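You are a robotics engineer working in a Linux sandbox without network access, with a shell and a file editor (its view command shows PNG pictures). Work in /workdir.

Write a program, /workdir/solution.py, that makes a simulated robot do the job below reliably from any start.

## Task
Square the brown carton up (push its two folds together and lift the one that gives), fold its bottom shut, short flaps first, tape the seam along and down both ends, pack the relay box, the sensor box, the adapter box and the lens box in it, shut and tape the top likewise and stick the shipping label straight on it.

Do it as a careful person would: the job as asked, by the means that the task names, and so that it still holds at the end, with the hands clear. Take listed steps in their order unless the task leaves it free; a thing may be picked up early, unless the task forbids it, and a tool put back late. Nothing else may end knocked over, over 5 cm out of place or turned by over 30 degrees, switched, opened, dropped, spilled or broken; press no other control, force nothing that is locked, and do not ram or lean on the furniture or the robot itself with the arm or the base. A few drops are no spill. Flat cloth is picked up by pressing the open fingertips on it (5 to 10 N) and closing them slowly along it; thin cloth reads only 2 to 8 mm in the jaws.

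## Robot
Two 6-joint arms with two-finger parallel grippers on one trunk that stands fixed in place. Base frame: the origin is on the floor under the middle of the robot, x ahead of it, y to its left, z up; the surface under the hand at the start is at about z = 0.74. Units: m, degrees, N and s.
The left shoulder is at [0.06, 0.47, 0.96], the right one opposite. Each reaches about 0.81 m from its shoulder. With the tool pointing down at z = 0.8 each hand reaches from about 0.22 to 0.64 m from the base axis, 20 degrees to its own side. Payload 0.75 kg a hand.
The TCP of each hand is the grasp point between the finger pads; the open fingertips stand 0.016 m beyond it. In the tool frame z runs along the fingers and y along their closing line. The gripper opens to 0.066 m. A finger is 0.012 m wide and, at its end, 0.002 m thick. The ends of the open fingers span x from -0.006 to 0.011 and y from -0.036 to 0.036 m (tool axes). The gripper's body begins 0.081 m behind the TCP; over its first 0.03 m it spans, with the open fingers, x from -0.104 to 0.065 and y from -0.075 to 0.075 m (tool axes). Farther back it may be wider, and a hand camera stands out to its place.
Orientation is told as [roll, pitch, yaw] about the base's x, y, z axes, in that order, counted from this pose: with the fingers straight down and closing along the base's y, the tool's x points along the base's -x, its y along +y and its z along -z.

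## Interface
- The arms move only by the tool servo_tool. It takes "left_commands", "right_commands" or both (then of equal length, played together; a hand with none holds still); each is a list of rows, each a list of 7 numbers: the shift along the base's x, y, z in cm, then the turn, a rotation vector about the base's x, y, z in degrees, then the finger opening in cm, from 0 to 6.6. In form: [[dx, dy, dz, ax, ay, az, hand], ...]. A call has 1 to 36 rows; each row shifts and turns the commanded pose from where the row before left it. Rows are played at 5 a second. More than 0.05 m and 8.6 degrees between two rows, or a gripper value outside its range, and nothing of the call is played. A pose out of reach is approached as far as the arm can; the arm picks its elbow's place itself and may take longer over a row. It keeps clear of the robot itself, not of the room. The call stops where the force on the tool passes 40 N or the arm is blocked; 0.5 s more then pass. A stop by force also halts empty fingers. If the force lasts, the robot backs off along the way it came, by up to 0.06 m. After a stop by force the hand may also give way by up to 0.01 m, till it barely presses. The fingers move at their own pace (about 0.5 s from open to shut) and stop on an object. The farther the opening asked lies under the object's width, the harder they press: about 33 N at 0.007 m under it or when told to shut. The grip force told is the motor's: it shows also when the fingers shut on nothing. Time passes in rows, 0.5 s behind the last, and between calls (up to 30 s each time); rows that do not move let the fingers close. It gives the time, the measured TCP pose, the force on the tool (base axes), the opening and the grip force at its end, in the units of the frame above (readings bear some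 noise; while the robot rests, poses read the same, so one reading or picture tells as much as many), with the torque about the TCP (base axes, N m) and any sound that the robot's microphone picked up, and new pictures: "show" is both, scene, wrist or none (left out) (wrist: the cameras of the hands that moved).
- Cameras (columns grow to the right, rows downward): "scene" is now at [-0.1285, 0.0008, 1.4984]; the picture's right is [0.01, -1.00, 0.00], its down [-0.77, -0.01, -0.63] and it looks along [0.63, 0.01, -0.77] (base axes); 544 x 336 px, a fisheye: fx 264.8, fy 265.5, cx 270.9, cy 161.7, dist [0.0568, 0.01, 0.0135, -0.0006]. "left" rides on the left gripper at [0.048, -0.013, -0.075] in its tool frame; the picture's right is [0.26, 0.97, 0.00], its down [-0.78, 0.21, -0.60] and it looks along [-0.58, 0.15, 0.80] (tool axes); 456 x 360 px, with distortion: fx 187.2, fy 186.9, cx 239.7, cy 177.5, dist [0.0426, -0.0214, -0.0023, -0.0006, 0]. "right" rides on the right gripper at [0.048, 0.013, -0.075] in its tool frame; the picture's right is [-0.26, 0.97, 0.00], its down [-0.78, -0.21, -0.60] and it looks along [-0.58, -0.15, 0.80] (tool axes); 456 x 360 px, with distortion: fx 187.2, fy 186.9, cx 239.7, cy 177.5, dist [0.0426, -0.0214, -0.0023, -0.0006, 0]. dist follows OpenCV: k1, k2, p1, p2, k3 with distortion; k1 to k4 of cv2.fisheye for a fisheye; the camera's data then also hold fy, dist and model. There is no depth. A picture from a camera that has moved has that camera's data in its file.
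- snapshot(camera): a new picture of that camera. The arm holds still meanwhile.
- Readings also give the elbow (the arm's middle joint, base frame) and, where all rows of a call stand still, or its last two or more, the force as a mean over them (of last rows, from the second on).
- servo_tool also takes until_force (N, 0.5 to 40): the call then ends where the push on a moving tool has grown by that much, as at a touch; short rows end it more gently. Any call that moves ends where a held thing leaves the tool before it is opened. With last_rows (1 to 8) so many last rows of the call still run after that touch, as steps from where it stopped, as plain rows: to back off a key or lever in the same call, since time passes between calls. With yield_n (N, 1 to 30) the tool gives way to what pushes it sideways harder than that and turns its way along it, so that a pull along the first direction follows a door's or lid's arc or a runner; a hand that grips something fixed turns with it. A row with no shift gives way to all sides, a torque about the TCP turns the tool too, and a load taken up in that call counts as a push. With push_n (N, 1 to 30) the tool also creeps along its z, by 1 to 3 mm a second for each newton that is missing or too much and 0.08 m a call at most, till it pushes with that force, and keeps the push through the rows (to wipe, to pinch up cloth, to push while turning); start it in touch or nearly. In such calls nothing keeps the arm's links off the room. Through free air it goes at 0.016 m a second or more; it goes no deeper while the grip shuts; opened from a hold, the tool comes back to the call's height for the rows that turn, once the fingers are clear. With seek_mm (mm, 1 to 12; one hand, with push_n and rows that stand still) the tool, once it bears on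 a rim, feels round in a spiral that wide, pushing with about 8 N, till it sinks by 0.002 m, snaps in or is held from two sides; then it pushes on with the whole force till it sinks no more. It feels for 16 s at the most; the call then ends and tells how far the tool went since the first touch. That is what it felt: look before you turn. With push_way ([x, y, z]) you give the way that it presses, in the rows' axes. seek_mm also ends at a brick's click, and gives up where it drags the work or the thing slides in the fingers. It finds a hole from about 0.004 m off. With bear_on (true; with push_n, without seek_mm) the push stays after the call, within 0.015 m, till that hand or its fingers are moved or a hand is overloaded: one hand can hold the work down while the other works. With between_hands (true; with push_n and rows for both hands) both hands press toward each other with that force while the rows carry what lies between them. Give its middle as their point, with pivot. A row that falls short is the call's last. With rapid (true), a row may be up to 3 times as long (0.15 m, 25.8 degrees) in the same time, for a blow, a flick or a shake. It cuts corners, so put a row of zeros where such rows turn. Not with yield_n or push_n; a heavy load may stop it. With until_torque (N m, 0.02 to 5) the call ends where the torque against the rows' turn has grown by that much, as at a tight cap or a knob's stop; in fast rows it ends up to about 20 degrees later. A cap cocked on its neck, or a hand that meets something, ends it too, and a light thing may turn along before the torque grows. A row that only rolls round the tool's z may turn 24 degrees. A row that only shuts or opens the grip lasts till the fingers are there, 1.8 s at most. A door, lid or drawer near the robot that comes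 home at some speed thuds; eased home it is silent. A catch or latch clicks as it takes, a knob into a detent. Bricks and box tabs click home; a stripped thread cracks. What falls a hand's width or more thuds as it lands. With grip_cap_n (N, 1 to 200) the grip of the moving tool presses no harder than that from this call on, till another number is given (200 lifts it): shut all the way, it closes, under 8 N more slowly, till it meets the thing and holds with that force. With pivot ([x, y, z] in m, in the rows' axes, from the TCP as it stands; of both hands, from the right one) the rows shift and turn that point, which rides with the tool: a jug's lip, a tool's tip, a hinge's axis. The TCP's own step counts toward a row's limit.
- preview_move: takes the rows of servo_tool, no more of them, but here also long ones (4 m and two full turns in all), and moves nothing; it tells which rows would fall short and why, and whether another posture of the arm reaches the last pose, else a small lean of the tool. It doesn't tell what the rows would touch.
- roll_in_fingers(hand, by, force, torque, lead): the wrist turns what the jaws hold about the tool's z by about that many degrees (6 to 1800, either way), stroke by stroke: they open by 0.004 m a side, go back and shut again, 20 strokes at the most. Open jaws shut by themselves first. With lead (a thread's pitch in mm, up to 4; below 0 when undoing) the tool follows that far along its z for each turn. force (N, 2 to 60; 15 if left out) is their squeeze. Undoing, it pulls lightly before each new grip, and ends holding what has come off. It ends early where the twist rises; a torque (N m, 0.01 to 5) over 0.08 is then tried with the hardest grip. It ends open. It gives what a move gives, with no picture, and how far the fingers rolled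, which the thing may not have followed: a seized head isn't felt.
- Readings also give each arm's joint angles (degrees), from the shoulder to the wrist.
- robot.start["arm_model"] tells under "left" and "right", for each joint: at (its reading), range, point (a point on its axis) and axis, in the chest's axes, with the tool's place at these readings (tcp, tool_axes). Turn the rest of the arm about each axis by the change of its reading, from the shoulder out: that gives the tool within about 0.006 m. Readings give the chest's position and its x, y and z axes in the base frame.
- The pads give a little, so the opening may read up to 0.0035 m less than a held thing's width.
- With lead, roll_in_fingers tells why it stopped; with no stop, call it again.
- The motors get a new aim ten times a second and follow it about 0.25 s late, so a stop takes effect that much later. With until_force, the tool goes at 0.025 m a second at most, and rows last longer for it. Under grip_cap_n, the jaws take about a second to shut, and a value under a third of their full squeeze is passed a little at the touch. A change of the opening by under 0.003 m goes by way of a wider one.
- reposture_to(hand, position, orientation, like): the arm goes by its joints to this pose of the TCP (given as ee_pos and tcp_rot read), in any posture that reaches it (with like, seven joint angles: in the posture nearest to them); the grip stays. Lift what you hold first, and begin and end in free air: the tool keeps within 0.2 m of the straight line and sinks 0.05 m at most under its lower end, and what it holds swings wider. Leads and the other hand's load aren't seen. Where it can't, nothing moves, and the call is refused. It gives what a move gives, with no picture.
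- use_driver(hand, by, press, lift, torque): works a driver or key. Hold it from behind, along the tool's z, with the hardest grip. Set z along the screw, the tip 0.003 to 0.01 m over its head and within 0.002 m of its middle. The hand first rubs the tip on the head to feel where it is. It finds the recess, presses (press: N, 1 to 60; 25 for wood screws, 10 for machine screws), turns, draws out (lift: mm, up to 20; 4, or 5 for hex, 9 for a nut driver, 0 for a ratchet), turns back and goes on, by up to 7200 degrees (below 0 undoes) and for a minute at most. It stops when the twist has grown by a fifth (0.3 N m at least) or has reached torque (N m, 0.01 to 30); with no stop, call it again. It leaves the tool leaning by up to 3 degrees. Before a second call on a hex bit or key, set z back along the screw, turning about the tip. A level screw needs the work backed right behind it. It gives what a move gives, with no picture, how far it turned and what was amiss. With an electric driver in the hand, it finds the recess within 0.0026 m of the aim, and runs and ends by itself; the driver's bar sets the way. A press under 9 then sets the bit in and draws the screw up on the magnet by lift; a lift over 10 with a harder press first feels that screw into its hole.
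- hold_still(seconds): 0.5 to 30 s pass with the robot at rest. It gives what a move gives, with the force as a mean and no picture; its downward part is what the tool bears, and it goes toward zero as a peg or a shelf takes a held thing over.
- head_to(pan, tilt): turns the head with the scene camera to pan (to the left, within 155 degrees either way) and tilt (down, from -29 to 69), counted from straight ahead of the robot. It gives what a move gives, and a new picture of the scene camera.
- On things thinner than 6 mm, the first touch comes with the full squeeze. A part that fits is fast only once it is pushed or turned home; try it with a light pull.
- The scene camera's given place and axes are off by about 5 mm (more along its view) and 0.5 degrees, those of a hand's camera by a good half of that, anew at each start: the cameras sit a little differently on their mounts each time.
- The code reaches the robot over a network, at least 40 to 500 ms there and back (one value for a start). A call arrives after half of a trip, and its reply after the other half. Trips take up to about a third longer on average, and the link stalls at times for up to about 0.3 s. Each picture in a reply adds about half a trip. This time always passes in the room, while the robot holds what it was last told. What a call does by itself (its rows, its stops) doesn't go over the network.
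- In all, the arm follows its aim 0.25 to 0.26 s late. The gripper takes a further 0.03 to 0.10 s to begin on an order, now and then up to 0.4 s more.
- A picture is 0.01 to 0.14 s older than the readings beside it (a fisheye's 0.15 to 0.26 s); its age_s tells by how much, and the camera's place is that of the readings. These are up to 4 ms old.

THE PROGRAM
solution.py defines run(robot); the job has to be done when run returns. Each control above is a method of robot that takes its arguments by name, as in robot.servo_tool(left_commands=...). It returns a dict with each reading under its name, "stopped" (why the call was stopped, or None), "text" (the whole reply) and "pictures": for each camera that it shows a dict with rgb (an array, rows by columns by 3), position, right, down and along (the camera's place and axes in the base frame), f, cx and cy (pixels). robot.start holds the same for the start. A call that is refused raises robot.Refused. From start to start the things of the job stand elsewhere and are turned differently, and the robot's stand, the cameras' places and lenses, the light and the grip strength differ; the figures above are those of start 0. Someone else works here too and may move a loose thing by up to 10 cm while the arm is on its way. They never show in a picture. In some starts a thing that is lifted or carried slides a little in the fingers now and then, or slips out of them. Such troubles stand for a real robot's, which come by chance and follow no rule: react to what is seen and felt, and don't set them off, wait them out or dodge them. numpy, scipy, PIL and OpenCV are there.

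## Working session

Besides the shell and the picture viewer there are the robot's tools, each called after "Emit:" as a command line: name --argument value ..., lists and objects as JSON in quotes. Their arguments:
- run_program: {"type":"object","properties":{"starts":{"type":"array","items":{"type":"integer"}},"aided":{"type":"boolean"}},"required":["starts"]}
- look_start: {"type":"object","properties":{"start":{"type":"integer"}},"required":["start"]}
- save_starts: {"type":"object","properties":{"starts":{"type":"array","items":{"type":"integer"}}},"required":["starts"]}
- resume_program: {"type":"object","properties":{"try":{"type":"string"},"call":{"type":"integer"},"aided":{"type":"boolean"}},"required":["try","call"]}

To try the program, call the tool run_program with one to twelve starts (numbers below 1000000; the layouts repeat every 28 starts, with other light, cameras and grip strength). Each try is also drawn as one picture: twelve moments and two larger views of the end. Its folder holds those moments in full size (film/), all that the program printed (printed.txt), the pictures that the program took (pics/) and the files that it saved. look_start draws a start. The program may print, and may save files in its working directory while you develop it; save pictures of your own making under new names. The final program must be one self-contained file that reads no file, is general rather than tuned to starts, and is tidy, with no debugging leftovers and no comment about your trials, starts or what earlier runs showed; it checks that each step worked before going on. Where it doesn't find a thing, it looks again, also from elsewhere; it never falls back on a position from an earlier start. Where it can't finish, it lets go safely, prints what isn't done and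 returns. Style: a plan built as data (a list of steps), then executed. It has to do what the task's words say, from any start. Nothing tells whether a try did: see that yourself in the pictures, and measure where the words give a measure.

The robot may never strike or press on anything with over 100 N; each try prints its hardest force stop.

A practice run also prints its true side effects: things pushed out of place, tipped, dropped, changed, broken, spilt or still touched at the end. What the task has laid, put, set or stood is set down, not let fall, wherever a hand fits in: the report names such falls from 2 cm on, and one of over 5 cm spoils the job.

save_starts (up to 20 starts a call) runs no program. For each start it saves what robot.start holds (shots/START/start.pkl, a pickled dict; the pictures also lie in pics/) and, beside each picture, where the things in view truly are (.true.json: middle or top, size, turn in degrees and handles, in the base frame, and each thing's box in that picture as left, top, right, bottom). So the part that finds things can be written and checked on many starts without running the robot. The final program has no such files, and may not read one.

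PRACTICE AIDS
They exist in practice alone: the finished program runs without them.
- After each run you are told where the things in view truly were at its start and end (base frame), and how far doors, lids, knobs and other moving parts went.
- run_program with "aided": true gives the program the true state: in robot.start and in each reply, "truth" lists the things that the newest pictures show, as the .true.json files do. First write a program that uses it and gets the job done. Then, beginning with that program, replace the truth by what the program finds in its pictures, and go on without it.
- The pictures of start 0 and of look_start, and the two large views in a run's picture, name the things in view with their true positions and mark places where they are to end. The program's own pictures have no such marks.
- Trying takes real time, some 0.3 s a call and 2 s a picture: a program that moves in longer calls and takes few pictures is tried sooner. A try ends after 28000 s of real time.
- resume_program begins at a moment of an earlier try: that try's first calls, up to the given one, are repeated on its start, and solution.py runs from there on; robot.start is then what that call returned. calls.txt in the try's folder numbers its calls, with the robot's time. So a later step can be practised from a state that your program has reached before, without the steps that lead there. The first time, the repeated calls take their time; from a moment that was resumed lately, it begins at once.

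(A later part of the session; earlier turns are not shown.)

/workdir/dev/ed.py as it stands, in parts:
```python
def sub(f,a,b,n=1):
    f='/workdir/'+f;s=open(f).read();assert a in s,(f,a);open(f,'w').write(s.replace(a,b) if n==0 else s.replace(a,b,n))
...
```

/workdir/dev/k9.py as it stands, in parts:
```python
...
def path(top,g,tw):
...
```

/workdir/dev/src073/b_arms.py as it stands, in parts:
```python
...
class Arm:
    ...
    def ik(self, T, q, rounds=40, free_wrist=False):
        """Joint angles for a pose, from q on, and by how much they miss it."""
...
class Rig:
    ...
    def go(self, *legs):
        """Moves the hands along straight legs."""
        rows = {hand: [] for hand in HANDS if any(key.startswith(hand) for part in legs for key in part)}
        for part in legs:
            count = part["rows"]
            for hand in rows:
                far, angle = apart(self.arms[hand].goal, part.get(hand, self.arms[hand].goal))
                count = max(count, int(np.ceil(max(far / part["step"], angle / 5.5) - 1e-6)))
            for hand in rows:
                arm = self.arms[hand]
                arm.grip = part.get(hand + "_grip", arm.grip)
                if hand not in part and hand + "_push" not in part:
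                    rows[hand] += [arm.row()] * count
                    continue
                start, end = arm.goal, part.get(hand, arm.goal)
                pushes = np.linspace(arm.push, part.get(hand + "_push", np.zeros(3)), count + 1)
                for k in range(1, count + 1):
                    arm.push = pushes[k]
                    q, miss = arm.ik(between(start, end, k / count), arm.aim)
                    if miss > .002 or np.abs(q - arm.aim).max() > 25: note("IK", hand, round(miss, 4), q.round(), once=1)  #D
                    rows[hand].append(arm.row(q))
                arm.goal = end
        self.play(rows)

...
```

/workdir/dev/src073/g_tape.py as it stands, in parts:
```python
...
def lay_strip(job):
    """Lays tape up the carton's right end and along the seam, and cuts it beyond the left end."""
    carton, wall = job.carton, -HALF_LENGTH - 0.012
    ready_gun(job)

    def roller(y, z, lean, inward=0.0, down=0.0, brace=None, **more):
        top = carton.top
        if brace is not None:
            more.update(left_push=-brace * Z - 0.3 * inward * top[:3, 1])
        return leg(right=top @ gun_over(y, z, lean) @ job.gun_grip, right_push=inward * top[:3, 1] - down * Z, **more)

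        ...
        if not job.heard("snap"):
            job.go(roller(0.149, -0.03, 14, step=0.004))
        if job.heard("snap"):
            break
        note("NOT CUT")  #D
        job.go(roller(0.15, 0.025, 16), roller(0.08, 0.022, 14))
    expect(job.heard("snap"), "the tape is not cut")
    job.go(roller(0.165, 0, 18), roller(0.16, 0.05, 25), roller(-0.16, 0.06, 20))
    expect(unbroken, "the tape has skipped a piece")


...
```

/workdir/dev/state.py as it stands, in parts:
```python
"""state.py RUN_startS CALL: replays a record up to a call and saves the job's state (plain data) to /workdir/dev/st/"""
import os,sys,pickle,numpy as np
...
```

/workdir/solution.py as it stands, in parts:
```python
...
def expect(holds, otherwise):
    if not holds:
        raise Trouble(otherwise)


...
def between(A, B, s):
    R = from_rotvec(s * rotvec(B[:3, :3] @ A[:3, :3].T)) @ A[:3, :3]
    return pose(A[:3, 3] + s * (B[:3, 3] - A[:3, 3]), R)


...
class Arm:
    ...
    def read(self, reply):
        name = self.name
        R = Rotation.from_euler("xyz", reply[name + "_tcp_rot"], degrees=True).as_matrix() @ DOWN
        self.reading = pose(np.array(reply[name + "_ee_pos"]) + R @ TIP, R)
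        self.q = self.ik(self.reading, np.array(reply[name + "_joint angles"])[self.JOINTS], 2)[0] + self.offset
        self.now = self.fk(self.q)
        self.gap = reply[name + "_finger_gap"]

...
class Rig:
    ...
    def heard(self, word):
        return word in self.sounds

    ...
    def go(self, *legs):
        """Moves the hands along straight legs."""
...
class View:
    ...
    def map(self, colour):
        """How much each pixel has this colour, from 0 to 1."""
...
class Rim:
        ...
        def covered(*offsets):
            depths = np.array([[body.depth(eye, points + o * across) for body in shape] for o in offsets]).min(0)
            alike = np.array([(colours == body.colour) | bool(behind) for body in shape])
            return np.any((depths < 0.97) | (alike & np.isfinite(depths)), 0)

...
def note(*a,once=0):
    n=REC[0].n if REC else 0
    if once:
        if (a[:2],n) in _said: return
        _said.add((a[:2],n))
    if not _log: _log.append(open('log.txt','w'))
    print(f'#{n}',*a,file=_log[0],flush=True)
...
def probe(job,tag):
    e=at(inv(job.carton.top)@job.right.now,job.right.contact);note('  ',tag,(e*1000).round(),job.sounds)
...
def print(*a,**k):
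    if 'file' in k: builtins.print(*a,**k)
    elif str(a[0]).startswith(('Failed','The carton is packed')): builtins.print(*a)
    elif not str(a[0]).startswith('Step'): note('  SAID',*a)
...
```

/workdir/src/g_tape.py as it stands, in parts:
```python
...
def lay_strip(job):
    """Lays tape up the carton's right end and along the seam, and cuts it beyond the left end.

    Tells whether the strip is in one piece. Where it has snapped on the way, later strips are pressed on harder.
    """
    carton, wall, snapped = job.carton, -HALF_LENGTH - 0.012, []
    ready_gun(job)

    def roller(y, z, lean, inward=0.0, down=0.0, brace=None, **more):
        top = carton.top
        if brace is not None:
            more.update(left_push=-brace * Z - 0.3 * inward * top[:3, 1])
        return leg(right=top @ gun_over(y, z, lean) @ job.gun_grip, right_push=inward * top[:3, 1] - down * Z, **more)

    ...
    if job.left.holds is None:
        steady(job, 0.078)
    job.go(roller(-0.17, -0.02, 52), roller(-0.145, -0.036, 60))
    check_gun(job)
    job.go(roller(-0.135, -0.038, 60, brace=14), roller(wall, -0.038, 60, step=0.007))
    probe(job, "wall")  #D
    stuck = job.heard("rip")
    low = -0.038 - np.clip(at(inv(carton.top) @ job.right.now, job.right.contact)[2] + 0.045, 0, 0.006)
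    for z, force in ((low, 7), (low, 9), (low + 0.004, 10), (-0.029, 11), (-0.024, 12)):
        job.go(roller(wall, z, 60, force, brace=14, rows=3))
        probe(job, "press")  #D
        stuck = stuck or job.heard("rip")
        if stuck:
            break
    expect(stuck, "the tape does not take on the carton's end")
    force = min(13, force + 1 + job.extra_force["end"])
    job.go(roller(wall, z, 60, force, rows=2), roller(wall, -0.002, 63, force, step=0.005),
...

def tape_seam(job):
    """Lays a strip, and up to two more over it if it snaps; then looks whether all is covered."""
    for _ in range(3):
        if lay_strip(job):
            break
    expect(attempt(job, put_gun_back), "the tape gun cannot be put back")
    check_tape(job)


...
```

```bash
cd /workdir; cp dev/src073/g_tape.py dev/src073/e_survey.py src/; cat > /tmp/e.py <<'E'
import sys;sys.path.insert(0,'/workdir/dev')
from ed import *
f='src/g_tape.py'
sub(f,'''    """Lays tape up the carton's right end and along the seam, and cuts it beyond the left end."""
''','''    """Lays tape up the carton's right end and along the seam, and cuts it beyond the left end.

    Tells whether the strip is in one piece.
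    """
''')
sub(f,'''    for z, force in ((low, 7),''','''    job.go(roller(wall - 0.002, low, 60, brace=14, rows=2), roller(wall, low, 60, brace=14, rows=2))
    probe(job, "low")  #D
    stuck = stuck or job.heard("rip")
    for z, force in ((low, 7),''')
sub(f,'''    expect(unbroken, "the tape has skipped a piece")
''','''    return unbroken
''')
sub(f,'''def tape_seam(job):
    lay_strip(job)
''','''def tape_seam(job):
    """Lays a strip, and up to two more over it if it snaps on the way; then looks whether all is covered."""
    for _ in range(3):
        if lay_strip(job):
            break
        print("The tape has snapped on the way.")
''')
E
python3 /tmp/e.py; diff -r dev/src073 src; sh dev/make.sh; timeout 500 python3 dev/dry.py 0 2>&1 | grep -v "see\|route" | tail -4; sh dev/make.sh final; python3 -c "
import ast;s=open('solution.py').read();ast.parse(s);print(max(map(len,s.split('\n'))),len(s.split('\n')),'#D' in s,'note(' in s,'probe(' in s)"; rm -rf dev/src076; cp -r src dev/src076; cp solution.py dev/solution076.py
```

```text
diff -r dev/src073/g_tape.py src/g_tape.py
211c211,214
<     """Lays tape up the carton's right end and along the seam, and cuts it beyond the left end."""
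---
>     """Lays tape up the carton's right end and along the seam, and cuts it beyond the left end.
> 
>     Tells whether the strip is in one piece.
>     """
234a238,240
>     job.go(roller(wall - 0.002, low, 60, brace=14, rows=2), roller(wall, low, 60, brace=14, rows=2))
>     probe(job, "low")  #D
>     stuck = stuck or job.heard("rip")
268c274
<     expect(unbroken, "the tape has skipped a piece")
---
>     return unbroken
289c295,299
<     lay_strip(job)
---
>     """Lays a strip, and up to two more over it if it snaps on the way; then looks whether all is covered."""
>     for _ in range(3):
>         if lay_strip(job):
>             break
>         print("The tape has snapped on the way.")
#378 == look at the label t=1110 04:49:02
#379 label on (0.0 0.0 0.0 y0.0) 1
#379 == clear the hands t=1116 04:49:02
#380 END t=1117 04:49:02
120 2115 False False False
```

```bash
cd /workdir; sed -n 1,32p solution.py; grep -n "#" solution.py | cut -c1-140; grep -n -i "start [0-9]\|trial\|debug\|truth\|open(\|pickle\|TODO" solution.py; python3 - <<'E'
import ast,re,collections
s=open('/workdir/solution.py').read();t=ast.parse(s)
names=collections.Counter(re.findall(r'[A-Za-z_]\w*',s))
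defs=[n.name for n in ast.walk(t) if isinstance(n,(ast.FunctionDef,ast.ClassDef))]+[x.id for n in t.body if isinstance(n,ast.Assign) for tg in n.targets for x in ast.walk(tg) if isinstance(x,ast.Name)]
print('unused',[d for d in defs if names[d]<2])
for f in ast.walk(t):
    if isinstance(f,ast.FunctionDef):
        st={x.id for x in ast.walk(f) if isinstance(x,ast.Name) and isinstance(x.ctx,ast.Store)};ld={x.id for x in ast.walk(f) if isinstance(x,ast.Name) and isinstance(x.ctx,ast.Load)}
        if st-ld-{'_'}: print(f.name,st-ld)
print('blank runs',len(re.findall(r'\n{4,}',s)))
E
```

```text
"""Squares a flat carton up, closes and tapes its bottom, packs four boxes, seals the top and labels it.

The job is the list PLAN at the end of this file. Each step looks, acts and checks its result.
Poses are 4 x 4 matrices in the base frame; lengths are in m, angles in degrees, forces in N.
"""
import contextlib
import itertools
import re

import cv2
import numpy as np
from scipy.spatial.transform import Rotation

X, Y, Z = np.eye(3)
HANDS = ("left", "right")
SIDE = {"left": 1.0, "right": -1.0}
DOWN = np.diag([-1.0, 1.0, -1.0])
TIP = np.array([0.0025, 0.0, 0.016])
OPEN = 0.066
TABLE = 0.74


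class Trouble(Exception):
    """A step did not give what it should."""


class Stopped(Trouble):
    """The robot broke a move off."""


class Strayed(Stopped):
    """An arm could not follow its way."""
40:# ---------------------------------------------------------------- geometry
165:# ---------------------------------------------------------------- the arms
491:# ---------------------------------------------------------------- pictures
493:# Hue, its half width, and the least saturation and brightness, once the table reads white.
728:# ---------------------------------------------------------------- the things
737:# Length, width, height and colour.
772:# The carton in its stages, each about the point of the table under its middle, with y along the seams.
784:# The ways in which the tape gun comes to rest: as it is kept, and after a fall also on its back or on its roll's edge.
842:# ---------------------------------------------------------------- finding things
844:# Places for a hand's camera, from the middle of the flat carton, and its roll there.
1000:# ---------------------------------------------------------------- squaring and turning the carton
1102:# The swing of the walls: their angle, the hands' leans, their force, the share of the slide, the right hand's radius.
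1236:# ---------------------------------------------------------------- the flaps
1356:# ---------------------------------------------------------------- the tape gun
1683:# ---------------------------------------------------------------- packing
1685:# Each box's row in the carton (near or far) and its place along the row.
1923:# ---------------------------------------------------------------- the label
2032:# ---------------------------------------------------------------- the job
unused []
go {'miss'}
blank runs 0
```

```bash
cd /workdir; cat > /tmp/e.py <<'E'
import sys;sys.path.insert(0,'/workdir/dev')
from ed import *
sub('src/b_arms.py','''                    q, miss = arm.ik(between(start, end, k / count), arm.aim)
''','''                    q, _ = arm.ik(between(start, end, k / count), arm.aim)
                    miss = _  #D
''')
E
python3 /tmp/e.py; sh dev/make.sh; timeout 500 python3 dev/dry.py 0 2>&1 | tail -1; sh dev/make.sh final; diff solution.py dev/solution076.py; cp solution.py dev/solution076.py; cp src/*.py dev/src076/
```

```text
#380 END t=1117 04:49:49
403c403
<                     q, _ = arm.ik(between(start, end, k / count), arm.aim)
---
>                     q, miss = arm.ik(between(start, end, k / count), arm.aim)
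```

Emit:
run_program --starts '[98,99,100,101,123,124,125,130,141,142,145,150]'

```text
start 98: the program ran to its end; ended at 1011 s after 414 calls; force stops 0; side effects: none; picture: runs/076_start98/film.png
truly, at the start (base frame, m): relay box middle [0.49, 0.22, 0.755], turned -5.0 degrees; brown carton inside top [0.374, 0.015, 0.818], turned -87.0 degrees; sensor box middle [0.319, 0.216, 0.756], turned 1.0 degrees; adapter box middle [0.653, 0.1, 0.757], turned -93.0 degrees; lens box middle [0.618, 0.192, 0.762], turned -25.0 degrees; shipping label middle [0.638, -0.061, 0.815], turned -68.0 degrees; brown carton back bottom flap middle [0.338, -0.137, 0.751], turned to 0.0 degrees (shut 90.0, open 0.0); brown carton back wall middle [0.427, -0.132, 0.751], turned to 178.0 degrees (shut 90.0, open 0.0); brown carton front bottom flap middle [0.329, 0.012, 0.742], turned to 0.0 degrees (shut 90.0, open 0.0); brown carton left bottom flap middle [0.332, 0.043, 0.748], turned to 0.0 degrees (shut 90.0, open 0.0); brown carton left wall middle [0.416, 0.048, 0.748], turned to 2.0 degrees (shut 90.0, open 0.0); brown carton back top flap middle [0.515, -0.127, 0.751], turned to 0.0 degrees (shut 90.0, open 0.0); brown carton front top flap middle [0.507, 0.023, 0.742], turned to 0.0 degrees (shut 90.0, open 0.0); brown carton left top flap middle [0.501, 0.052, 0.748], turned to 0.0 degrees (shut 90.0, open 0.0); red tape gun middle [0.466, -0.31, 0.769], turned 4.0 degrees; label feeder middle [0.662, -0.052, 0.777], turned -68.0 degrees
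truly, at the end (base frame, m): brown carton middle [0.394, 0.114, 0.792], turned -69.0 degrees; shipping label middle [0.298, 0.056, 0.845], turned 20.0 degrees; brown carton right top flap middle [0.347, 0.026, 0.839], turned to 90.0 degrees (shut 90.0, open 0.0); brown carton right wall middle [0.36, -0.011, 0.792], turned to 92.1 degrees (shut 90.0, open 0.0); brown carton back top flap middle [0.284, 0.078, 0.843], turned to 90.3 degrees (shut 90.0, open 0.0); brown carton front top flap middle [0.358, 0.1, 0.843], turned to 90.3 degrees (shut 90.0, open 0.0); brown carton back wall middle [0.249, 0.064, 0.792], turned to 87.9 degrees (shut 90.0, open 0.0); brown carton left top flap middle [0.295, 0.153, 0.839], turned to 90.0 degrees (shut 90.0, open 0.0); brown carton left wall middle [0.283, 0.189, 0.792], turned to 92.1 degrees (shut 90.0, open 0.0); red tape gun middle [0.466, -0.318, 0.769], turned 3.0 degrees; label feeder middle [0.662, -0.052, 0.777], turned -68.0 degrees
truly, parts that move: brown carton back bottom flap turns from 90 (shut) to 0 (open) degrees: 0 at the start, 0 to 90.3 on the way, 90 at the end; brown carton back wall turns from 90 (shut) to 0 (open) degrees: 178 at the start, 45 to 178 on the way, 87.9 at the end; brown carton front bottom flap turns from 90 (shut) to 0 (open) degrees: 0 at the start, -0.1 to 90.3 on the way, 90 at the end; brown carton left bottom flap turns from 90 (shut) to 0 (open) degrees: 0 at the start, 0 to 140 on the way, 89.7 at the end; brown carton left wall turns from 90 (shut) to 0 (open) degrees: 2 at the start, 2 to 135 on the way, 92.1 at the end; brown carton back top flap turns from 90 (shut) to 0 (open) degrees: 0 at the start, -60.1 to 90.3 on the way, 90.3 at the end; brown carton front top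 flap turns from 90 (shut) to 0 (open) degrees: 0 at the start, -63.5 to 90.3 on the way, 90.3 at the end; brown carton left top flap turns from 90 (shut) to 0 (open) degrees: 0 at the start, 0 to 120.9 on the way, 90 at the end
Step 1: calibrate the arms and cameras.
Step 2: find the things.
Step 3: make room for the carton.
Step 4: square the carton up.
Step 5: stand it bottom up.
Step 6: fold the short bottom flaps.
Step 7: fold the long bottom flaps.
Step 8: tape the bottom seam from one end.
Step 9: turn the carton a quarter round.
Step 10: turn it another quarter.
Step 11: tape the bottom seam from the other end.
Step 12: turn the carton upright.
Step 13: spread the long top flaps.
Step 14: pack the relay box.
Step 15: pack the sensor box.
Step 16: draw the lens box near.
Step 17: pack the adapter box.
Step 18: pack the lens box.
Step 19: set the carton straight.
Step 20: fold the short top flaps.
Step 21: fold the long top flaps.
Step 22: tape the top seam from one end.
Step 23: turn the carton a quarter round.
Step 24: turn it another quarter.
Step 25: tape the top seam from the other end.
Step 26: make room for the label.
Step 27: take the label.
Step 28: stick the label on.
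Step 29: look at the label.
Step 30: clear the hands.
The carton is packed, taped and labelled.

start 99: the program ran to its end; ended at 1050 s after 428 calls; force stops 0; side effects: none; picture: runs/076_start99/film.png
truly, at the start (base frame, m): brown carton middle [0.422, 0.018, 0.742], turned -77.0 degrees; relay box middle [0.497, 0.199, 0.755], turned -1.0 degrees; brown carton inside top [0.379, 0.008, 0.818], turned -77.0 degrees; sensor box middle [0.327, 0.192, 0.756], turned 2.0 degrees; adapter box middle [0.644, 0.099, 0.757], turned -98.0 degrees; lens box middle [0.627, 0.195, 0.762], turned -2.0 degrees; shipping label middle [0.619, -0.068, 0.815], turned -73.0 degrees; brown carton back bottom flap middle [0.369, -0.148, 0.751], turned to 0.0 degrees (shut 90.0, open 0.0); brown carton back wall middle [0.456, -0.129, 0.751], turned to 178.0 degrees (shut 90.0, open 0.0); brown carton front bottom flap middle [0.336, -0.002, 0.742], turned to 0.0 degrees (shut 90.0, open 0.0); brown carton left bottom flap middle [0.333, 0.028, 0.748], turned to 0.0 degrees (shut 90.0, open 0.0); brown carton left wall middle [0.416, 0.047, 0.748], turned to 2.0 degrees (shut 90.0, open 0.0); brown carton left top flap middle [0.498, 0.066, 0.748], turned to 0.0 degrees (shut 90.0, open 0.0); brown carton back top flap middle [0.542, -0.109, 0.751], turned to 0.0 degrees (shut 90.0, open 0.0); brown carton front top flap middle [0.509, 0.037, 0.742], turned to 0.0 degrees (shut 90.0, open 0.0); red tape gun middle [0.525, -0.291, 0.769], turned 8.0 degrees
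truly, at the end (base frame, m): brown carton middle [0.401, 0.112, 0.792], turned -72.0 degrees; shipping label middle [0.303, 0.059, 0.845], turned 18.0 degrees; brown carton right top flap middle [0.351, 0.025, 0.839], turned to 90.0 degrees (shut 90.0, open 0.0); brown carton right wall middle [0.361, -0.011, 0.792], turned to 92.0 degrees (shut 90.0, open 0.0); brown carton back top flap middle [0.29, 0.081, 0.843], turned to 90.3 degrees (shut 90.0, open 0.0); brown carton front top flap middle [0.365, 0.1, 0.843], turned to 90.3 degrees (shut 90.0, open 0.0); brown carton back wall middle [0.254, 0.069, 0.792], turned to 88.0 degrees (shut 90.0, open 0.0); brown carton left top flap middle [0.305, 0.155, 0.839], turned to 90.0 degrees (shut 90.0, open 0.0); brown carton left wall middle [0.294, 0.192, 0.792], turned to 92.0 degrees (shut 90.0, open 0.0); label feeder middle [0.644, -0.061, 0.777], turned -73.0 degrees; red tape gun middle [0.526, -0.296, 0.769], turned 8.0 degrees
truly, parts that move: brown carton back bottom flap turns from 90 (shut) to 0 (open) degrees: 0 at the start, -0.4 to 90.3 on the way, 90 at the end; brown carton back wall turns from 90 (shut) to 0 (open) degrees: 178 at the start, 45 to 178 on the way, 88 at the end; brown carton front bottom flap turns from 90 (shut) to 0 (open) degrees: 0 at the start, 0 to 90.3 on the way, 90 at the end; brown carton left bottom flap turns from 90 (shut) to 0 (open) degrees: 0 at the start, 0 to 136.1 on the way, 89.7 at the end; brown carton left wall turns from 90 (shut) to 0 (open) degrees: 2 at the start, 2 to 135 on the way, 92 at the end; brown carton left top flap turns from 90 (shut) to 0 (open) degrees: 0 at the start, 0 to 122.9 on the way, 90 at the end; brown carton back top flap turns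 from 90 (shut) to 0 (open) degrees: 0 at the start, -60.5 to 90.3 on the way, 90.3 at the end; brown carton front top flap turns from 90 (shut) to 0 (open) degrees: 0 at the start, -60.8 to 90.3 on the way, 90.3 at the end
Step 1: calibrate the arms and cameras.
Step 2: find the things.
Step 3: make room for the carton.
Step 4: square the carton up.
Step 5: stand it bottom up.
Step 6: fold the short bottom flaps.
Step 7: fold the long bottom flaps.
Step 8: tape the bottom seam from one end.
Step 9: turn the carton a quarter round.
Step 10: turn it another quarter.
Step 11: tape the bottom seam from the other end.
Step 12: turn the carton upright.
Step 13: spread the long top flaps.
Step 14: pack the relay box.
Step 15: pack the sensor box.
Step 16: draw the lens box near.
Step 17: pack the adapter box.
Step 18: pack the lens box.
Step 19: set the carton straight.
Step 20: fold the short top flaps.
Step 21: fold the long top flaps.
Step 22: tape the top seam from one end.
Step 23: turn the carton a quarter round.
Step 24: turn it another quarter.
Step 25: tape the top seam from the other end.
Step 26: make room for the label.
Step 27: take the label.
Step 28: stick the label on.
Step 29: look at the label.
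Step 30: clear the hands.
The carton is packed, taped and labelled.

start 100: the program ran to its end; ended at 1139 s after 432 calls; force stops 1, the hardest at 45 N; side effects: none; picture: runs/076_start100/film.png
truly, at the start (base frame, m): brown carton middle [0.433, -0.003, 0.742], turned -118.0 degrees; relay box middle [0.465, 0.231, 0.755], turned 0.0 degrees; brown carton inside top [0.394, 0.018, 0.818], turned -118.0 degrees; sensor box middle [0.311, 0.225, 0.756], turned 22.0 degrees; adapter box middle [0.615, 0.098, 0.757], turned -100.0 degrees; lens box middle [0.632, 0.215, 0.762], turned 11.0 degrees; shipping label middle [0.65, -0.138, 0.815], turned -93.0 degrees; brown carton back bottom flap middle [0.283, -0.092, 0.751], turned to 0.0 degrees (shut 90.0, open 0.0); brown carton front bottom flap middle [0.355, 0.039, 0.742], turned to 0.0 degrees (shut 90.0, open 0.0); brown carton back wall middle [0.361, -0.135, 0.751], turned to 178.0 degrees (shut 90.0, open 0.0); brown carton left bottom flap middle [0.373, 0.064, 0.748], turned to 0.0 degrees (shut 90.0, open 0.0); brown carton left wall middle [0.447, 0.024, 0.748], turned to 2.0 degrees (shut 90.0, open 0.0); brown carton back top flap middle [0.44, -0.177, 0.751], turned to 0.0 degrees (shut 90.0, open 0.0); brown carton front top flap middle [0.511, -0.045, 0.742], turned to 0.0 degrees (shut 90.0, open 0.0); brown carton left top flap middle [0.522, -0.017, 0.748], turned to 0.0 degrees (shut 90.0, open 0.0); red tape gun middle [0.459, -0.313, 0.769], turned 5.0 degrees
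truly, at the end (base frame, m): brown carton middle [0.386, 0.111, 0.792], turned -71.0 degrees; shipping label middle [0.294, 0.062, 0.845], turned 18.0 degrees; brown carton right top flap middle [0.336, 0.024, 0.839], turned to 90.0 degrees (shut 90.0, open 0.0); brown carton right wall middle [0.347, -0.012, 0.792], turned to 92.0 degrees (shut 90.0, open 0.0); brown carton back top flap middle [0.275, 0.079, 0.843], turned to 90.3 degrees (shut 90.0, open 0.0); brown carton front top flap middle [0.35, 0.099, 0.843], turned to 90.3 degrees (shut 90.0, open 0.0); brown carton back wall middle [0.239, 0.066, 0.792], turned to 88.0 degrees (shut 90.0, open 0.0); brown carton left top flap middle [0.289, 0.153, 0.839], turned to 90.0 degrees (shut 90.0, open 0.0); brown carton left wall middle [0.278, 0.19, 0.792], turned to 92.0 degrees (shut 90.0, open 0.0); red tape gun middle [0.458, -0.316, 0.769], turned 2.0 degrees; label feeder middle [0.676, -0.139, 0.777], turned -93.0 degrees
truly, parts that move: brown carton back bottom flap turns from 90 (shut) to 0 (open) degrees: 0 at the start, 0 to 90.3 on the way, 90 at the end; brown carton front bottom flap turns from 90 (shut) to 0 (open) degrees: 0 at the start, 0 to 90.3 on the way, 90 at the end; brown carton back wall turns from 90 (shut) to 0 (open) degrees: 178 at the start, 45 to 178 on the way, 88 at the end; brown carton left bottom flap turns from 90 (shut) to 0 (open) degrees: 0 at the start, 0 to 138.3 on the way, 89.7 at the end; brown carton left wall turns from 90 (shut) to 0 (open) degrees: 2 at the start, 2 to 135 on the way, 92 at the end; brown carton back top flap turns from 90 (shut) to 0 (open) degrees: 0 at the start, -64.1 to 90.3 on the way, 90.3 at the end; brown carton front top flap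 turns from 90 (shut) to 0 (open) degrees: 0 at the start, -66.7 to 90.3 on the way, 90.3 at the end; brown carton left top flap turns from 90 (shut) to 0 (open) degrees: 0 at the start, 0 to 121.4 on the way, 90 at the end
Step 1: calibrate the arms and cameras.
Step 2: find the things.
Step 3: make room for the carton.
Step 4: square the carton up.
Step 5: stand it bottom up.
Step 6: fold the short bottom flaps.
Step 7: fold the long bottom flaps.
Step 8: tape the bottom seam from one end.
Step 9: turn the carton a quarter round.
Step 10: turn it another quarter.
Step 11: tape the bottom seam from the other end.
Step 12: turn the carton upright.
Step 13: spread the long top flaps.
Step 14: pack the relay box.
Step 15: pack the sensor box.
Step 16: draw the lens box near.
Step 17: pack the adapter box.
Step 18: pack the lens box.
Step 19: set the carton straight.
Step 20: fold the short top flaps.
Step 21: fold the long top flaps.
Step 22: tape the top seam from one end.
Step 23: turn the carton a quarter round.
Step 24: turn it another quarter.
Step 25: tape the top seam from the other end.
Step 26: make room for the label.
Step 27: take the label.
Step 28: stick the label on.
Step 29: look at the label.
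Step 30: clear the hands.
The carton is packed, taped and labelled.

start 101: the program ran to its end; ended at 1049 s after 429 calls; force stops 0; side effects: none; picture: runs/076_start101/film.png
truly, at the start (base frame, m): brown carton middle [0.41, 0.03, 0.742], turned -90.0 degrees; relay box middle [0.47, 0.22, 0.755], turned 3.0 degrees; brown carton inside top [0.365, 0.03, 0.818], turned -90.0 degrees; sensor box middle [0.335, 0.22, 0.756], turned -2.0 degrees; adapter box middle [0.605, 0.08, 0.757], turned -86.0 degrees; lens box middle [0.595, 0.21, 0.762], turned -5.0 degrees; shipping label middle [0.635, -0.115, 0.815], turned -90.0 degrees; brown carton back bottom flap middle [0.321, -0.12, 0.751], turned to 0.0 degrees (shut 90.0, open 0.0); brown carton front bottom flap middle [0.321, 0.03, 0.742], turned to 0.0 degrees (shut 90.0, open 0.0); brown carton back wall middle [0.41, -0.12, 0.751], turned to 178.0 degrees (shut 90.0, open 0.0); brown carton left bottom flap middle [0.325, 0.06, 0.748], turned to 0.0 degrees (shut 90.0, open 0.0); brown carton left wall middle [0.41, 0.06, 0.748], turned to 2.0 degrees (shut 90.0, open 0.0); brown carton left top flap middle [0.495, 0.06, 0.748], turned to 0.0 degrees (shut 90.0, open 0.0); brown carton back top flap middle [0.499, -0.12, 0.751], turned to 0.0 degrees (shut 90.0, open 0.0); brown carton front top flap middle [0.499, 0.03, 0.742], turned to 0.0 degrees (shut 90.0, open 0.0); red tape gun middle [0.459, -0.313, 0.769], turned 5.0 degrees
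truly, at the end (base frame, m): brown carton middle [0.402, 0.11, 0.792], turned -70.0 degrees; shipping label middle [0.318, 0.055, 0.845], turned 20.0 degrees; brown carton right top flap middle [0.354, 0.023, 0.839], turned to 90.0 degrees (shut 90.0, open 0.0); brown carton right wall middle [0.366, -0.014, 0.792], turned to 92.2 degrees (shut 90.0, open 0.0); brown carton back top flap middle [0.292, 0.076, 0.843], turned to 90.3 degrees (shut 90.0, open 0.0); brown carton front top flap middle [0.367, 0.097, 0.843], turned to 90.2 degrees (shut 90.0, open 0.0); brown carton back wall middle [0.256, 0.063, 0.792], turned to 87.8 degrees (shut 90.0, open 0.0); brown carton left top flap middle [0.304, 0.151, 0.839], turned to 90.0 degrees (shut 90.0, open 0.0); brown carton left wall middle [0.293, 0.187, 0.792], turned to 92.2 degrees (shut 90.0, open 0.0); red tape gun middle [0.459, -0.317, 0.769], turned 6.0 degrees; label feeder middle [0.661, -0.115, 0.777], turned -90.0 degrees
truly, parts that move: brown carton back bottom flap turns from 90 (shut) to 0 (open) degrees: 0 at the start, 0 to 90.3 on the way, 90 at the end; brown carton front bottom flap turns from 90 (shut) to 0 (open) degrees: 0 at the start, 0 to 90.3 on the way, 90 at the end; brown carton back wall turns from 90 (shut) to 0 (open) degrees: 178 at the start, 45 to 178 on the way, 87.8 at the end; brown carton left bottom flap turns from 90 (shut) to 0 (open) degrees: 0 at the start, 0 to 137.3 on the way, 89.7 at the end; brown carton left wall turns from 90 (shut) to 0 (open) degrees: 2 at the start, 2 to 135 on the way, 92.2 at the end; brown carton left top flap turns from 90 (shut) to 0 (open) degrees: 0 at the start, 0 to 120.1 on the way, 90 at the end; brown carton back top flap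 turns from 90 (shut) to 0 (open) degrees: 0 at the start, -61.8 to 90.3 on the way, 90.3 at the end; brown carton front top flap turns from 90 (shut) to 0 (open) degrees: 0 at the start, -65.2 to 90.3 on the way, 90.2 at the end
Step 1: calibrate the arms and cameras.
Step 2: find the things.
Step 3: make room for the carton.
Step 4: square the carton up.
Step 5: stand it bottom up.
Step 6: fold the short bottom flaps.
Step 7: fold the long bottom flaps.
Step 8: tape the bottom seam from one end.
Step 9: turn the carton a quarter round.
Step 10: turn it another quarter.
Step 11: tape the bottom seam from the other end.
Step 12: turn the carton upright.
Step 13: spread the long top flaps.
Step 14: pack the relay box.
Step 15: pack the sensor box.
Step 16: draw the lens box near.
Step 17: pack the adapter box.
Step 18: pack the lens box.
Step 19: set the carton straight.
Step 20: fold the short top flaps.
Step 21: fold the long top flaps.
Step 22: tape the top seam from one end.
Step 23: turn the carton a quarter round.
Step 24: turn it another quarter.
Step 25: tape the top seam from the other end.
Step 26: make room for the label.
Step 27: take the label.
Step 28: stick the label on.
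Step 29: look at the label.
Step 30: clear the hands.
The carton is packed, taped and labelled.

start 123: the program ran to its end; ended at 1044 s after 465 calls; force stops 0; side effects: none; picture: runs/076_start123/film.png
truly, at the start (base frame, m): relay box middle [0.49, 0.22, 0.755], turned 7.0 degrees; brown carton inside top [0.36, -0.003, 0.818], turned -98.0 degrees; sensor box middle [0.326, 0.218, 0.756], turned -4.0 degrees; adapter box middle [0.642, 0.08, 0.757], turned -81.0 degrees; lens box middle [0.607, 0.162, 0.762], turned 3.0 degrees; shipping label middle [0.604, -0.097, 0.815], turned -107.0 degrees; brown carton back bottom flap middle [0.294, -0.145, 0.751], turned to 0.0 degrees (shut 90.0, open 0.0); brown carton back wall middle [0.382, -0.157, 0.751], turned to 178.0 degrees (shut 90.0, open 0.0); brown carton back top flap middle [0.47, -0.17, 0.751], turned to 0.0 degrees (shut 90.0, open 0.0); brown carton front bottom flap middle [0.316, 0.004, 0.742], turned to 0.0 degrees (shut 90.0, open 0.0); brown carton left bottom flap middle [0.324, 0.033, 0.748], turned to 0.0 degrees (shut 90.0, open 0.0); brown carton left wall middle [0.408, 0.021, 0.748], turned to 2.0 degrees (shut 90.0, open 0.0); brown carton front top flap middle [0.492, -0.022, 0.742], turned to 0.0 degrees (shut 90.0, open 0.0); brown carton left top flap middle [0.492, 0.008, 0.748], turned to 0.0 degrees (shut 90.0, open 0.0); red tape gun middle [0.525, -0.286, 0.769], turned 5.0 degrees; label feeder middle [0.629, -0.105, 0.777], turned -107.0 degrees
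truly, at the end (base frame, m): brown carton middle [0.395, 0.111, 0.792], turned -70.0 degrees; shipping label middle [0.299, 0.055, 0.845], turned 20.0 degrees; brown carton right top flap middle [0.347, 0.023, 0.839], turned to 90.0 degrees (shut 90.0, open 0.0); brown carton right wall middle [0.359, -0.013, 0.792], turned to 91.9 degrees (shut 90.0, open 0.0); brown carton back top flap middle [0.285, 0.076, 0.843], turned to 90.3 degrees (shut 90.0, open 0.0); brown carton front top flap middle [0.359, 0.098, 0.843], turned to 90.3 degrees (shut 90.0, open 0.0); brown carton back wall middle [0.249, 0.063, 0.792], turned to 88.1 degrees (shut 90.0, open 0.0); brown carton left top flap middle [0.298, 0.151, 0.839], turned to 90.0 degrees (shut 90.0, open 0.0); brown carton left wall middle [0.286, 0.187, 0.792], turned to 91.9 degrees (shut 90.0, open 0.0); label feeder middle [0.629, -0.105, 0.777], turned -107.0 degrees; red tape gun middle [0.529, -0.288, 0.769], turned 6.0 degrees
truly, parts that move: brown carton back bottom flap turns from 90 (shut) to 0 (open) degrees: 0 at the start, 0 to 90.3 on the way, 90 at the end; brown carton back wall turns from 90 (shut) to 0 (open) degrees: 178 at the start, 45 to 178 on the way, 88.1 at the end; brown carton back top flap turns from 90 (shut) to 0 (open) degrees: 0 at the start, -59.3 to 90.3 on the way, 90.3 at the end; brown carton front bottom flap turns from 90 (shut) to 0 (open) degrees: 0 at the start, 0 to 90.3 on the way, 90 at the end; brown carton left bottom flap turns from 90 (shut) to 0 (open) degrees: 0 at the start, 0 to 139.1 on the way, 89.7 at the end; brown carton left wall turns from 90 (shut) to 0 (open) degrees: 2 at the start, 2 to 135 on the way, 91.9 at the end; brown carton front top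 flap turns from 90 (shut) to 0 (open) degrees: 0 at the start, -64.3 to 90.3 on the way, 90.3 at the end; brown carton left top flap turns from 90 (shut) to 0 (open) degrees: 0 at the start, 0 to 117.8 on the way, 90 at the end
Step 1: calibrate the arms and cameras.
Step 2: find the things.
Step 3: make room for the carton.
Step 4: square the carton up.
Step 5: stand it bottom up.
Step 6: fold the short bottom flaps.
Step 7: fold the long bottom flaps.
Step 8: tape the bottom seam from one end.
Step 9: turn the carton a quarter round.
Step 10: turn it another quarter.
Step 11: tape the bottom seam from the other end.
Step 12: turn the carton upright.
Step 13: spread the long top flaps.
Step 14: pack the relay box.
Step 15: pack the sensor box.
Step 16: draw the lens box near.
Step 17: pack the adapter box.
Step 18: pack the lens box.
Step 19: set the carton straight.
Step 20: fold the short top flaps.
Step 21: fold the long top flaps.
Step 22: tape the top seam from one end.
Step 23: turn the carton a quarter round.
Step 24: turn it another quarter.
Step 25: tape the top seam from the other end.
The tape has snapped on the way.
The tape has snapped on the way.
The tape has snapped on the way.
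Step 26: make room for the label.
Step 27: take the label.
Step 28: stick the label on.
Step 29: look at the label.
Step 30: clear the hands.
The carton is packed, taped and labelled.

start 124: the program ran to its end; ended at 1051 s after 445 calls; force stops 0; side effects: none; picture: runs/076_start124/film.png
truly, at the start (base frame, m): brown carton middle [0.385, -0.096, 0.742], turned -55.0 degrees; relay box middle [0.464, 0.136, 0.755], turned -4.0 degrees; brown carton inside top [0.348, -0.122, 0.819], turned -55.0 degrees; sensor box middle [0.312, 0.078, 0.756], turned -1.0 degrees; adapter box middle [0.636, -0.066, 0.757], turned -63.0 degrees; lens box middle [0.568, 0.128, 0.762], turned 20.0 degrees; shipping label middle [0.654, -0.202, 0.815], turned -83.0 degrees; brown carton back bottom flap middle [0.398, -0.27, 0.751], turned to 0.0 degrees (shut 90.0, open 0.0); brown carton front bottom flap middle [0.312, -0.147, 0.742], turned to 0.0 degrees (shut 90.0, open 0.0); brown carton back wall middle [0.471, -0.219, 0.751], turned to 178.0 degrees (shut 90.0, open 0.0); brown carton left bottom flap middle [0.298, -0.12, 0.748], turned to 0.0 degrees (shut 90.0, open 0.0); brown carton left wall middle [0.368, -0.072, 0.748], turned to 2.0 degrees (shut 90.0, open 0.0); brown carton left top flap middle [0.438, -0.023, 0.748], turned to 0.0 degrees (shut 90.0, open 0.0); red tape gun middle [0.496, -0.387, 0.769], turned 4.0 degrees; brown carton back top flap middle [0.544, -0.169, 0.751], turned to 0.0 degrees (shut 90.0, open 0.0); brown carton front top flap middle [0.458, -0.046, 0.742], turned to 0.0 degrees (shut 90.0, open 0.0)
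truly, at the end (base frame, m): brown carton middle [0.407, 0.065, 0.792], turned -71.0 degrees; shipping label middle [0.32, 0.008, 0.845], turned 19.0 degrees; brown carton right top flap middle [0.358, -0.023, 0.839], turned to 90.0 degrees (shut 90.0, open 0.0); brown carton right wall middle [0.369, -0.059, 0.792], turned to 91.9 degrees (shut 90.0, open 0.0); brown carton back top flap middle [0.297, 0.031, 0.843], turned to 90.3 degrees (shut 90.0, open 0.0); brown carton front top flap middle [0.371, 0.052, 0.843], turned to 90.2 degrees (shut 90.0, open 0.0); brown carton back wall middle [0.261, 0.019, 0.792], turned to 88.1 degrees (shut 90.0, open 0.0); brown carton left top flap middle [0.31, 0.106, 0.839], turned to 90.0 degrees (shut 90.0, open 0.0); brown carton left wall middle [0.299, 0.142, 0.792], turned to 91.9 degrees (shut 90.0, open 0.0); red tape gun middle [0.496, -0.39, 0.769], turned 2.0 degrees; label feeder middle [0.68, -0.199, 0.777], turned -83.0 degrees
truly, parts that move: brown carton back bottom flap turns from 90 (shut) to 0 (open) degrees: 0 at the start, 0 to 90.3 on the way, 90 at the end; brown carton front bottom flap turns from 90 (shut) to 0 (open) degrees: 0 at the start, 0 to 90.3 on the way, 90 at the end; brown carton back wall turns from 90 (shut) to 0 (open) degrees: 178 at the start, 45 to 178 on the way, 88.1 at the end; brown carton left bottom flap turns from 90 (shut) to 0 (open) degrees: 0 at the start, 0 to 135 on the way, 89.7 at the end; brown carton left wall turns from 90 (shut) to 0 (open) degrees: 2 at the start, 2 to 135 on the way, 91.9 at the end; brown carton left top flap turns from 90 (shut) to 0 (open) degrees: 0 at the start, 0 to 121.2 on the way, 90 at the end; brown carton back top flap turns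 from 90 (shut) to 0 (open) degrees: 0 at the start, -63.6 to 90.3 on the way, 90.3 at the end; brown carton front top flap turns from 90 (shut) to 0 (open) degrees: 0 at the start, -62.5 to 90.3 on the way, 90.2 at the end
Step 1: calibrate the arms and cameras.
Step 2: find the things.
Step 3: make room for the carton.
Step 4: square the carton up.
Step 5: stand it bottom up.
Step 6: fold the short bottom flaps.
Step 7: fold the long bottom flaps.
Step 8: tape the bottom seam from one end.
Step 9: turn the carton a quarter round.
Step 10: turn it another quarter.
Step 11: tape the bottom seam from the other end.
Step 12: turn the carton upright.
Step 13: spread the long top flaps.
Step 14: pack the relay box.
Step 15: pack the sensor box.
Step 16: draw the lens box near.
Step 17: pack the adapter box.
Step 18: pack the lens box.
Step 19: set the carton straight.
Step 20: fold the short top flaps.
Step 21: fold the long top flaps.
Step 22: tape the top seam from one end.
Step 23: turn the carton a quarter round.
Step 24: turn it another quarter.
Step 25: tape the top seam from the other end.
Step 26: make room for the label.
Step 27: take the label.
Step 28: stick the label on.
Step 29: look at the label.
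Step 30: clear the hands.
The carton is packed, taped and labelled.

start 125: the program ran to its end; ended at 1114 s after 445 calls; force stops 0; side effects: none; picture: runs/076_start125/film.png
truly, at the start (base frame, m): brown carton middle [0.393, -0.01, 0.742], turned -106.0 degrees; relay box middle [0.492, 0.216, 0.755], turned -7.0 degrees; brown carton inside top [0.35, 0.003, 0.818], turned -106.0 degrees; sensor box middle [0.349, 0.227, 0.756], turned 7.0 degrees; adapter box middle [0.62, 0.094, 0.757], turned -114.0 degrees; lens box middle [0.628, 0.215, 0.762], turned -10.0 degrees; shipping label middle [0.621, -0.07, 0.815], turned -104.0 degrees; brown carton back wall middle [0.351, -0.153, 0.751], turned to 178.0 degrees (shut 90.0, open 0.0); brown carton back bottom flap middle [0.266, -0.128, 0.751], turned to 0.0 degrees (shut 90.0, open 0.0); brown carton back top flap middle [0.436, -0.179, 0.751], turned to 0.0 degrees (shut 90.0, open 0.0); brown carton front bottom flap middle [0.308, 0.015, 0.742], turned to 0.0 degrees (shut 90.0, open 0.0); brown carton left wall middle [0.402, 0.019, 0.748], turned to 2.0 degrees (shut 90.0, open 0.0); brown carton left bottom flap middle [0.32, 0.043, 0.748], turned to 0.0 degrees (shut 90.0, open 0.0); brown carton front top flap middle [0.478, -0.035, 0.742], turned to 0.0 degrees (shut 90.0, open 0.0); brown carton left top flap middle [0.483, -0.005, 0.748], turned to 0.0 degrees (shut 90.0, open 0.0); red tape gun middle [0.468, -0.29, 0.769], turned 3.0 degrees
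truly, at the end (base frame, m): brown carton middle [0.387, 0.117, 0.792], turned -71.0 degrees; shipping label middle [0.299, 0.07, 0.845], turned 20.0 degrees; brown carton right top flap middle [0.338, 0.029, 0.839], turned to 90.0 degrees (shut 90.0, open 0.0); brown carton right wall middle [0.349, -0.007, 0.792], turned to 91.9 degrees (shut 90.0, open 0.0); brown carton back top flap middle [0.277, 0.083, 0.843], turned to 90.3 degrees (shut 90.0, open 0.0); brown carton front top flap middle [0.351, 0.104, 0.843], turned to 90.3 degrees (shut 90.0, open 0.0); brown carton back wall middle [0.241, 0.071, 0.792], turned to 88.1 degrees (shut 90.0, open 0.0); brown carton left top flap middle [0.29, 0.158, 0.839], turned to 90.0 degrees (shut 90.0, open 0.0); brown carton left wall middle [0.279, 0.195, 0.792], turned to 91.9 degrees (shut 90.0, open 0.0); red tape gun middle [0.488, -0.289, 0.769], turned -4.0 degrees; label feeder middle [0.646, -0.076, 0.777], turned -104.0 degrees
truly, parts that move: brown carton back wall turns from 90 (shut) to 0 (open) degrees: 178 at the start, 45 to 178 on the way, 88.1 at the end; brown carton back bottom flap turns from 90 (shut) to 0 (open) degrees: 0 at the start, 0 to 90.3 on the way, 90 at the end; brown carton back top flap turns from 90 (shut) to 0 (open) degrees: 0 at the start, -60.5 to 90.3 on the way, 90.3 at the end; brown carton front bottom flap turns from 90 (shut) to 0 (open) degrees: 0 at the start, 0 to 90.3 on the way, 90 at the end; brown carton left wall turns from 90 (shut) to 0 (open) degrees: 2 at the start, 2 to 135 on the way, 91.9 at the end; brown carton left bottom flap turns from 90 (shut) to 0 (open) degrees: 0 at the start, 0 to 135.2 on the way, 89.7 at the end; brown carton front top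 flap turns from 90 (shut) to 0 (open) degrees: 0 at the start, -61.3 to 90.3 on the way, 90.3 at the end; brown carton left top flap turns from 90 (shut) to 0 (open) degrees: 0 at the start, 0 to 116.7 on the way, 90 at the end
Step 1: calibrate the arms and cameras.
Step 2: find the things.
Step 3: make room for the carton.
Step 4: square the carton up.
Step 5: stand it bottom up.
Step 6: fold the short bottom flaps.
Step 7: fold the long bottom flaps.
Step 8: tape the bottom seam from one end.
Step 9: turn the carton a quarter round.
Step 10: turn it another quarter.
Step 11: tape the bottom seam from the other end.
Trouble: the tape is not cut.
Step 12: turn the carton upright.
Step 13: spread the long top flaps.
Step 14: pack the relay box.
Step 15: pack the sensor box.
Step 16: draw the lens box near.
Step 17: pack the adapter box.
Step 18: pack the lens box.
Step 19: set the carton straight.
Step 20: fold the short top flaps.
Step 21: fold the long top flaps.
Step 22: tape the top seam from one end.
Step 23: turn the carton a quarter round.
Step 24: turn it another quarter.
Step 25: tape the top seam from the other end.
Step 26: make room for the label.
Step 27: take the label.
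Step 28: stick the label on.
Step 29: look at the label.
Step 30: clear the hands.
The carton is packed, taped and labelled.

start 130: the program ran to its end; ended at 1099 s after 429 calls; force stops 0; side effects: none; picture: runs/076_start130/film.png
truly, at the start (base frame, m): brown carton middle [0.41, 0.03, 0.742], turned -90.0 degrees; relay box middle [0.47, 0.22, 0.755], turned 3.0 degrees; brown carton inside top [0.365, 0.03, 0.818], turned -90.0 degrees; sensor box middle [0.335, 0.22, 0.756], turned -2.0 degrees; adapter box middle [0.605, 0.08, 0.757], turned -86.0 degrees; lens box middle [0.595, 0.21, 0.762], turned -5.0 degrees; shipping label middle [0.635, -0.115, 0.815], turned -90.0 degrees; brown carton back bottom flap middle [0.321, -0.12, 0.751], turned to 0.0 degrees (shut 90.0, open 0.0); brown carton back wall middle [0.41, -0.12, 0.751], turned to 178.0 degrees (shut 90.0, open 0.0); brown carton front bottom flap middle [0.321, 0.03, 0.742], turned to 0.0 degrees (shut 90.0, open 0.0); brown carton back top flap middle [0.499, -0.12, 0.751], turned to 0.0 degrees (shut 90.0, open 0.0); brown carton left bottom flap middle [0.325, 0.06, 0.748], turned to 0.0 degrees (shut 90.0, open 0.0); brown carton left wall middle [0.41, 0.06, 0.748], turned to 2.0 degrees (shut 90.0, open 0.0); brown carton front top flap middle [0.499, 0.03, 0.742], turned to 0.0 degrees (shut 90.0, open 0.0); brown carton left top flap middle [0.495, 0.06, 0.748], turned to 0.0 degrees (shut 90.0, open 0.0); red tape gun middle [0.459, -0.313, 0.769], turned 5.0 degrees
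truly, at the end (base frame, m): brown carton middle [0.389, 0.114, 0.792], turned -69.0 degrees; shipping label middle [0.303, 0.059, 0.845], turned 21.0 degrees; brown carton right top flap middle [0.342, 0.025, 0.839], turned to 90.0 degrees (shut 90.0, open 0.0); brown carton right wall middle [0.354, -0.011, 0.792], turned to 92.1 degrees (shut 90.0, open 0.0); brown carton back top flap middle [0.279, 0.077, 0.843], turned to 90.3 degrees (shut 90.0, open 0.0); brown carton front top flap middle [0.353, 0.1, 0.843], turned to 90.2 degrees (shut 90.0, open 0.0); brown carton back wall middle [0.243, 0.063, 0.792], turned to 87.9 degrees (shut 90.0, open 0.0); brown carton left top flap middle [0.29, 0.152, 0.839], turned to 90.0 degrees (shut 90.0, open 0.0); brown carton left wall middle [0.277, 0.188, 0.792], turned to 92.1 degrees (shut 90.0, open 0.0); red tape gun middle [0.461, -0.316, 0.769], turned 6.0 degrees; label feeder middle [0.661, -0.115, 0.777], turned -90.0 degrees
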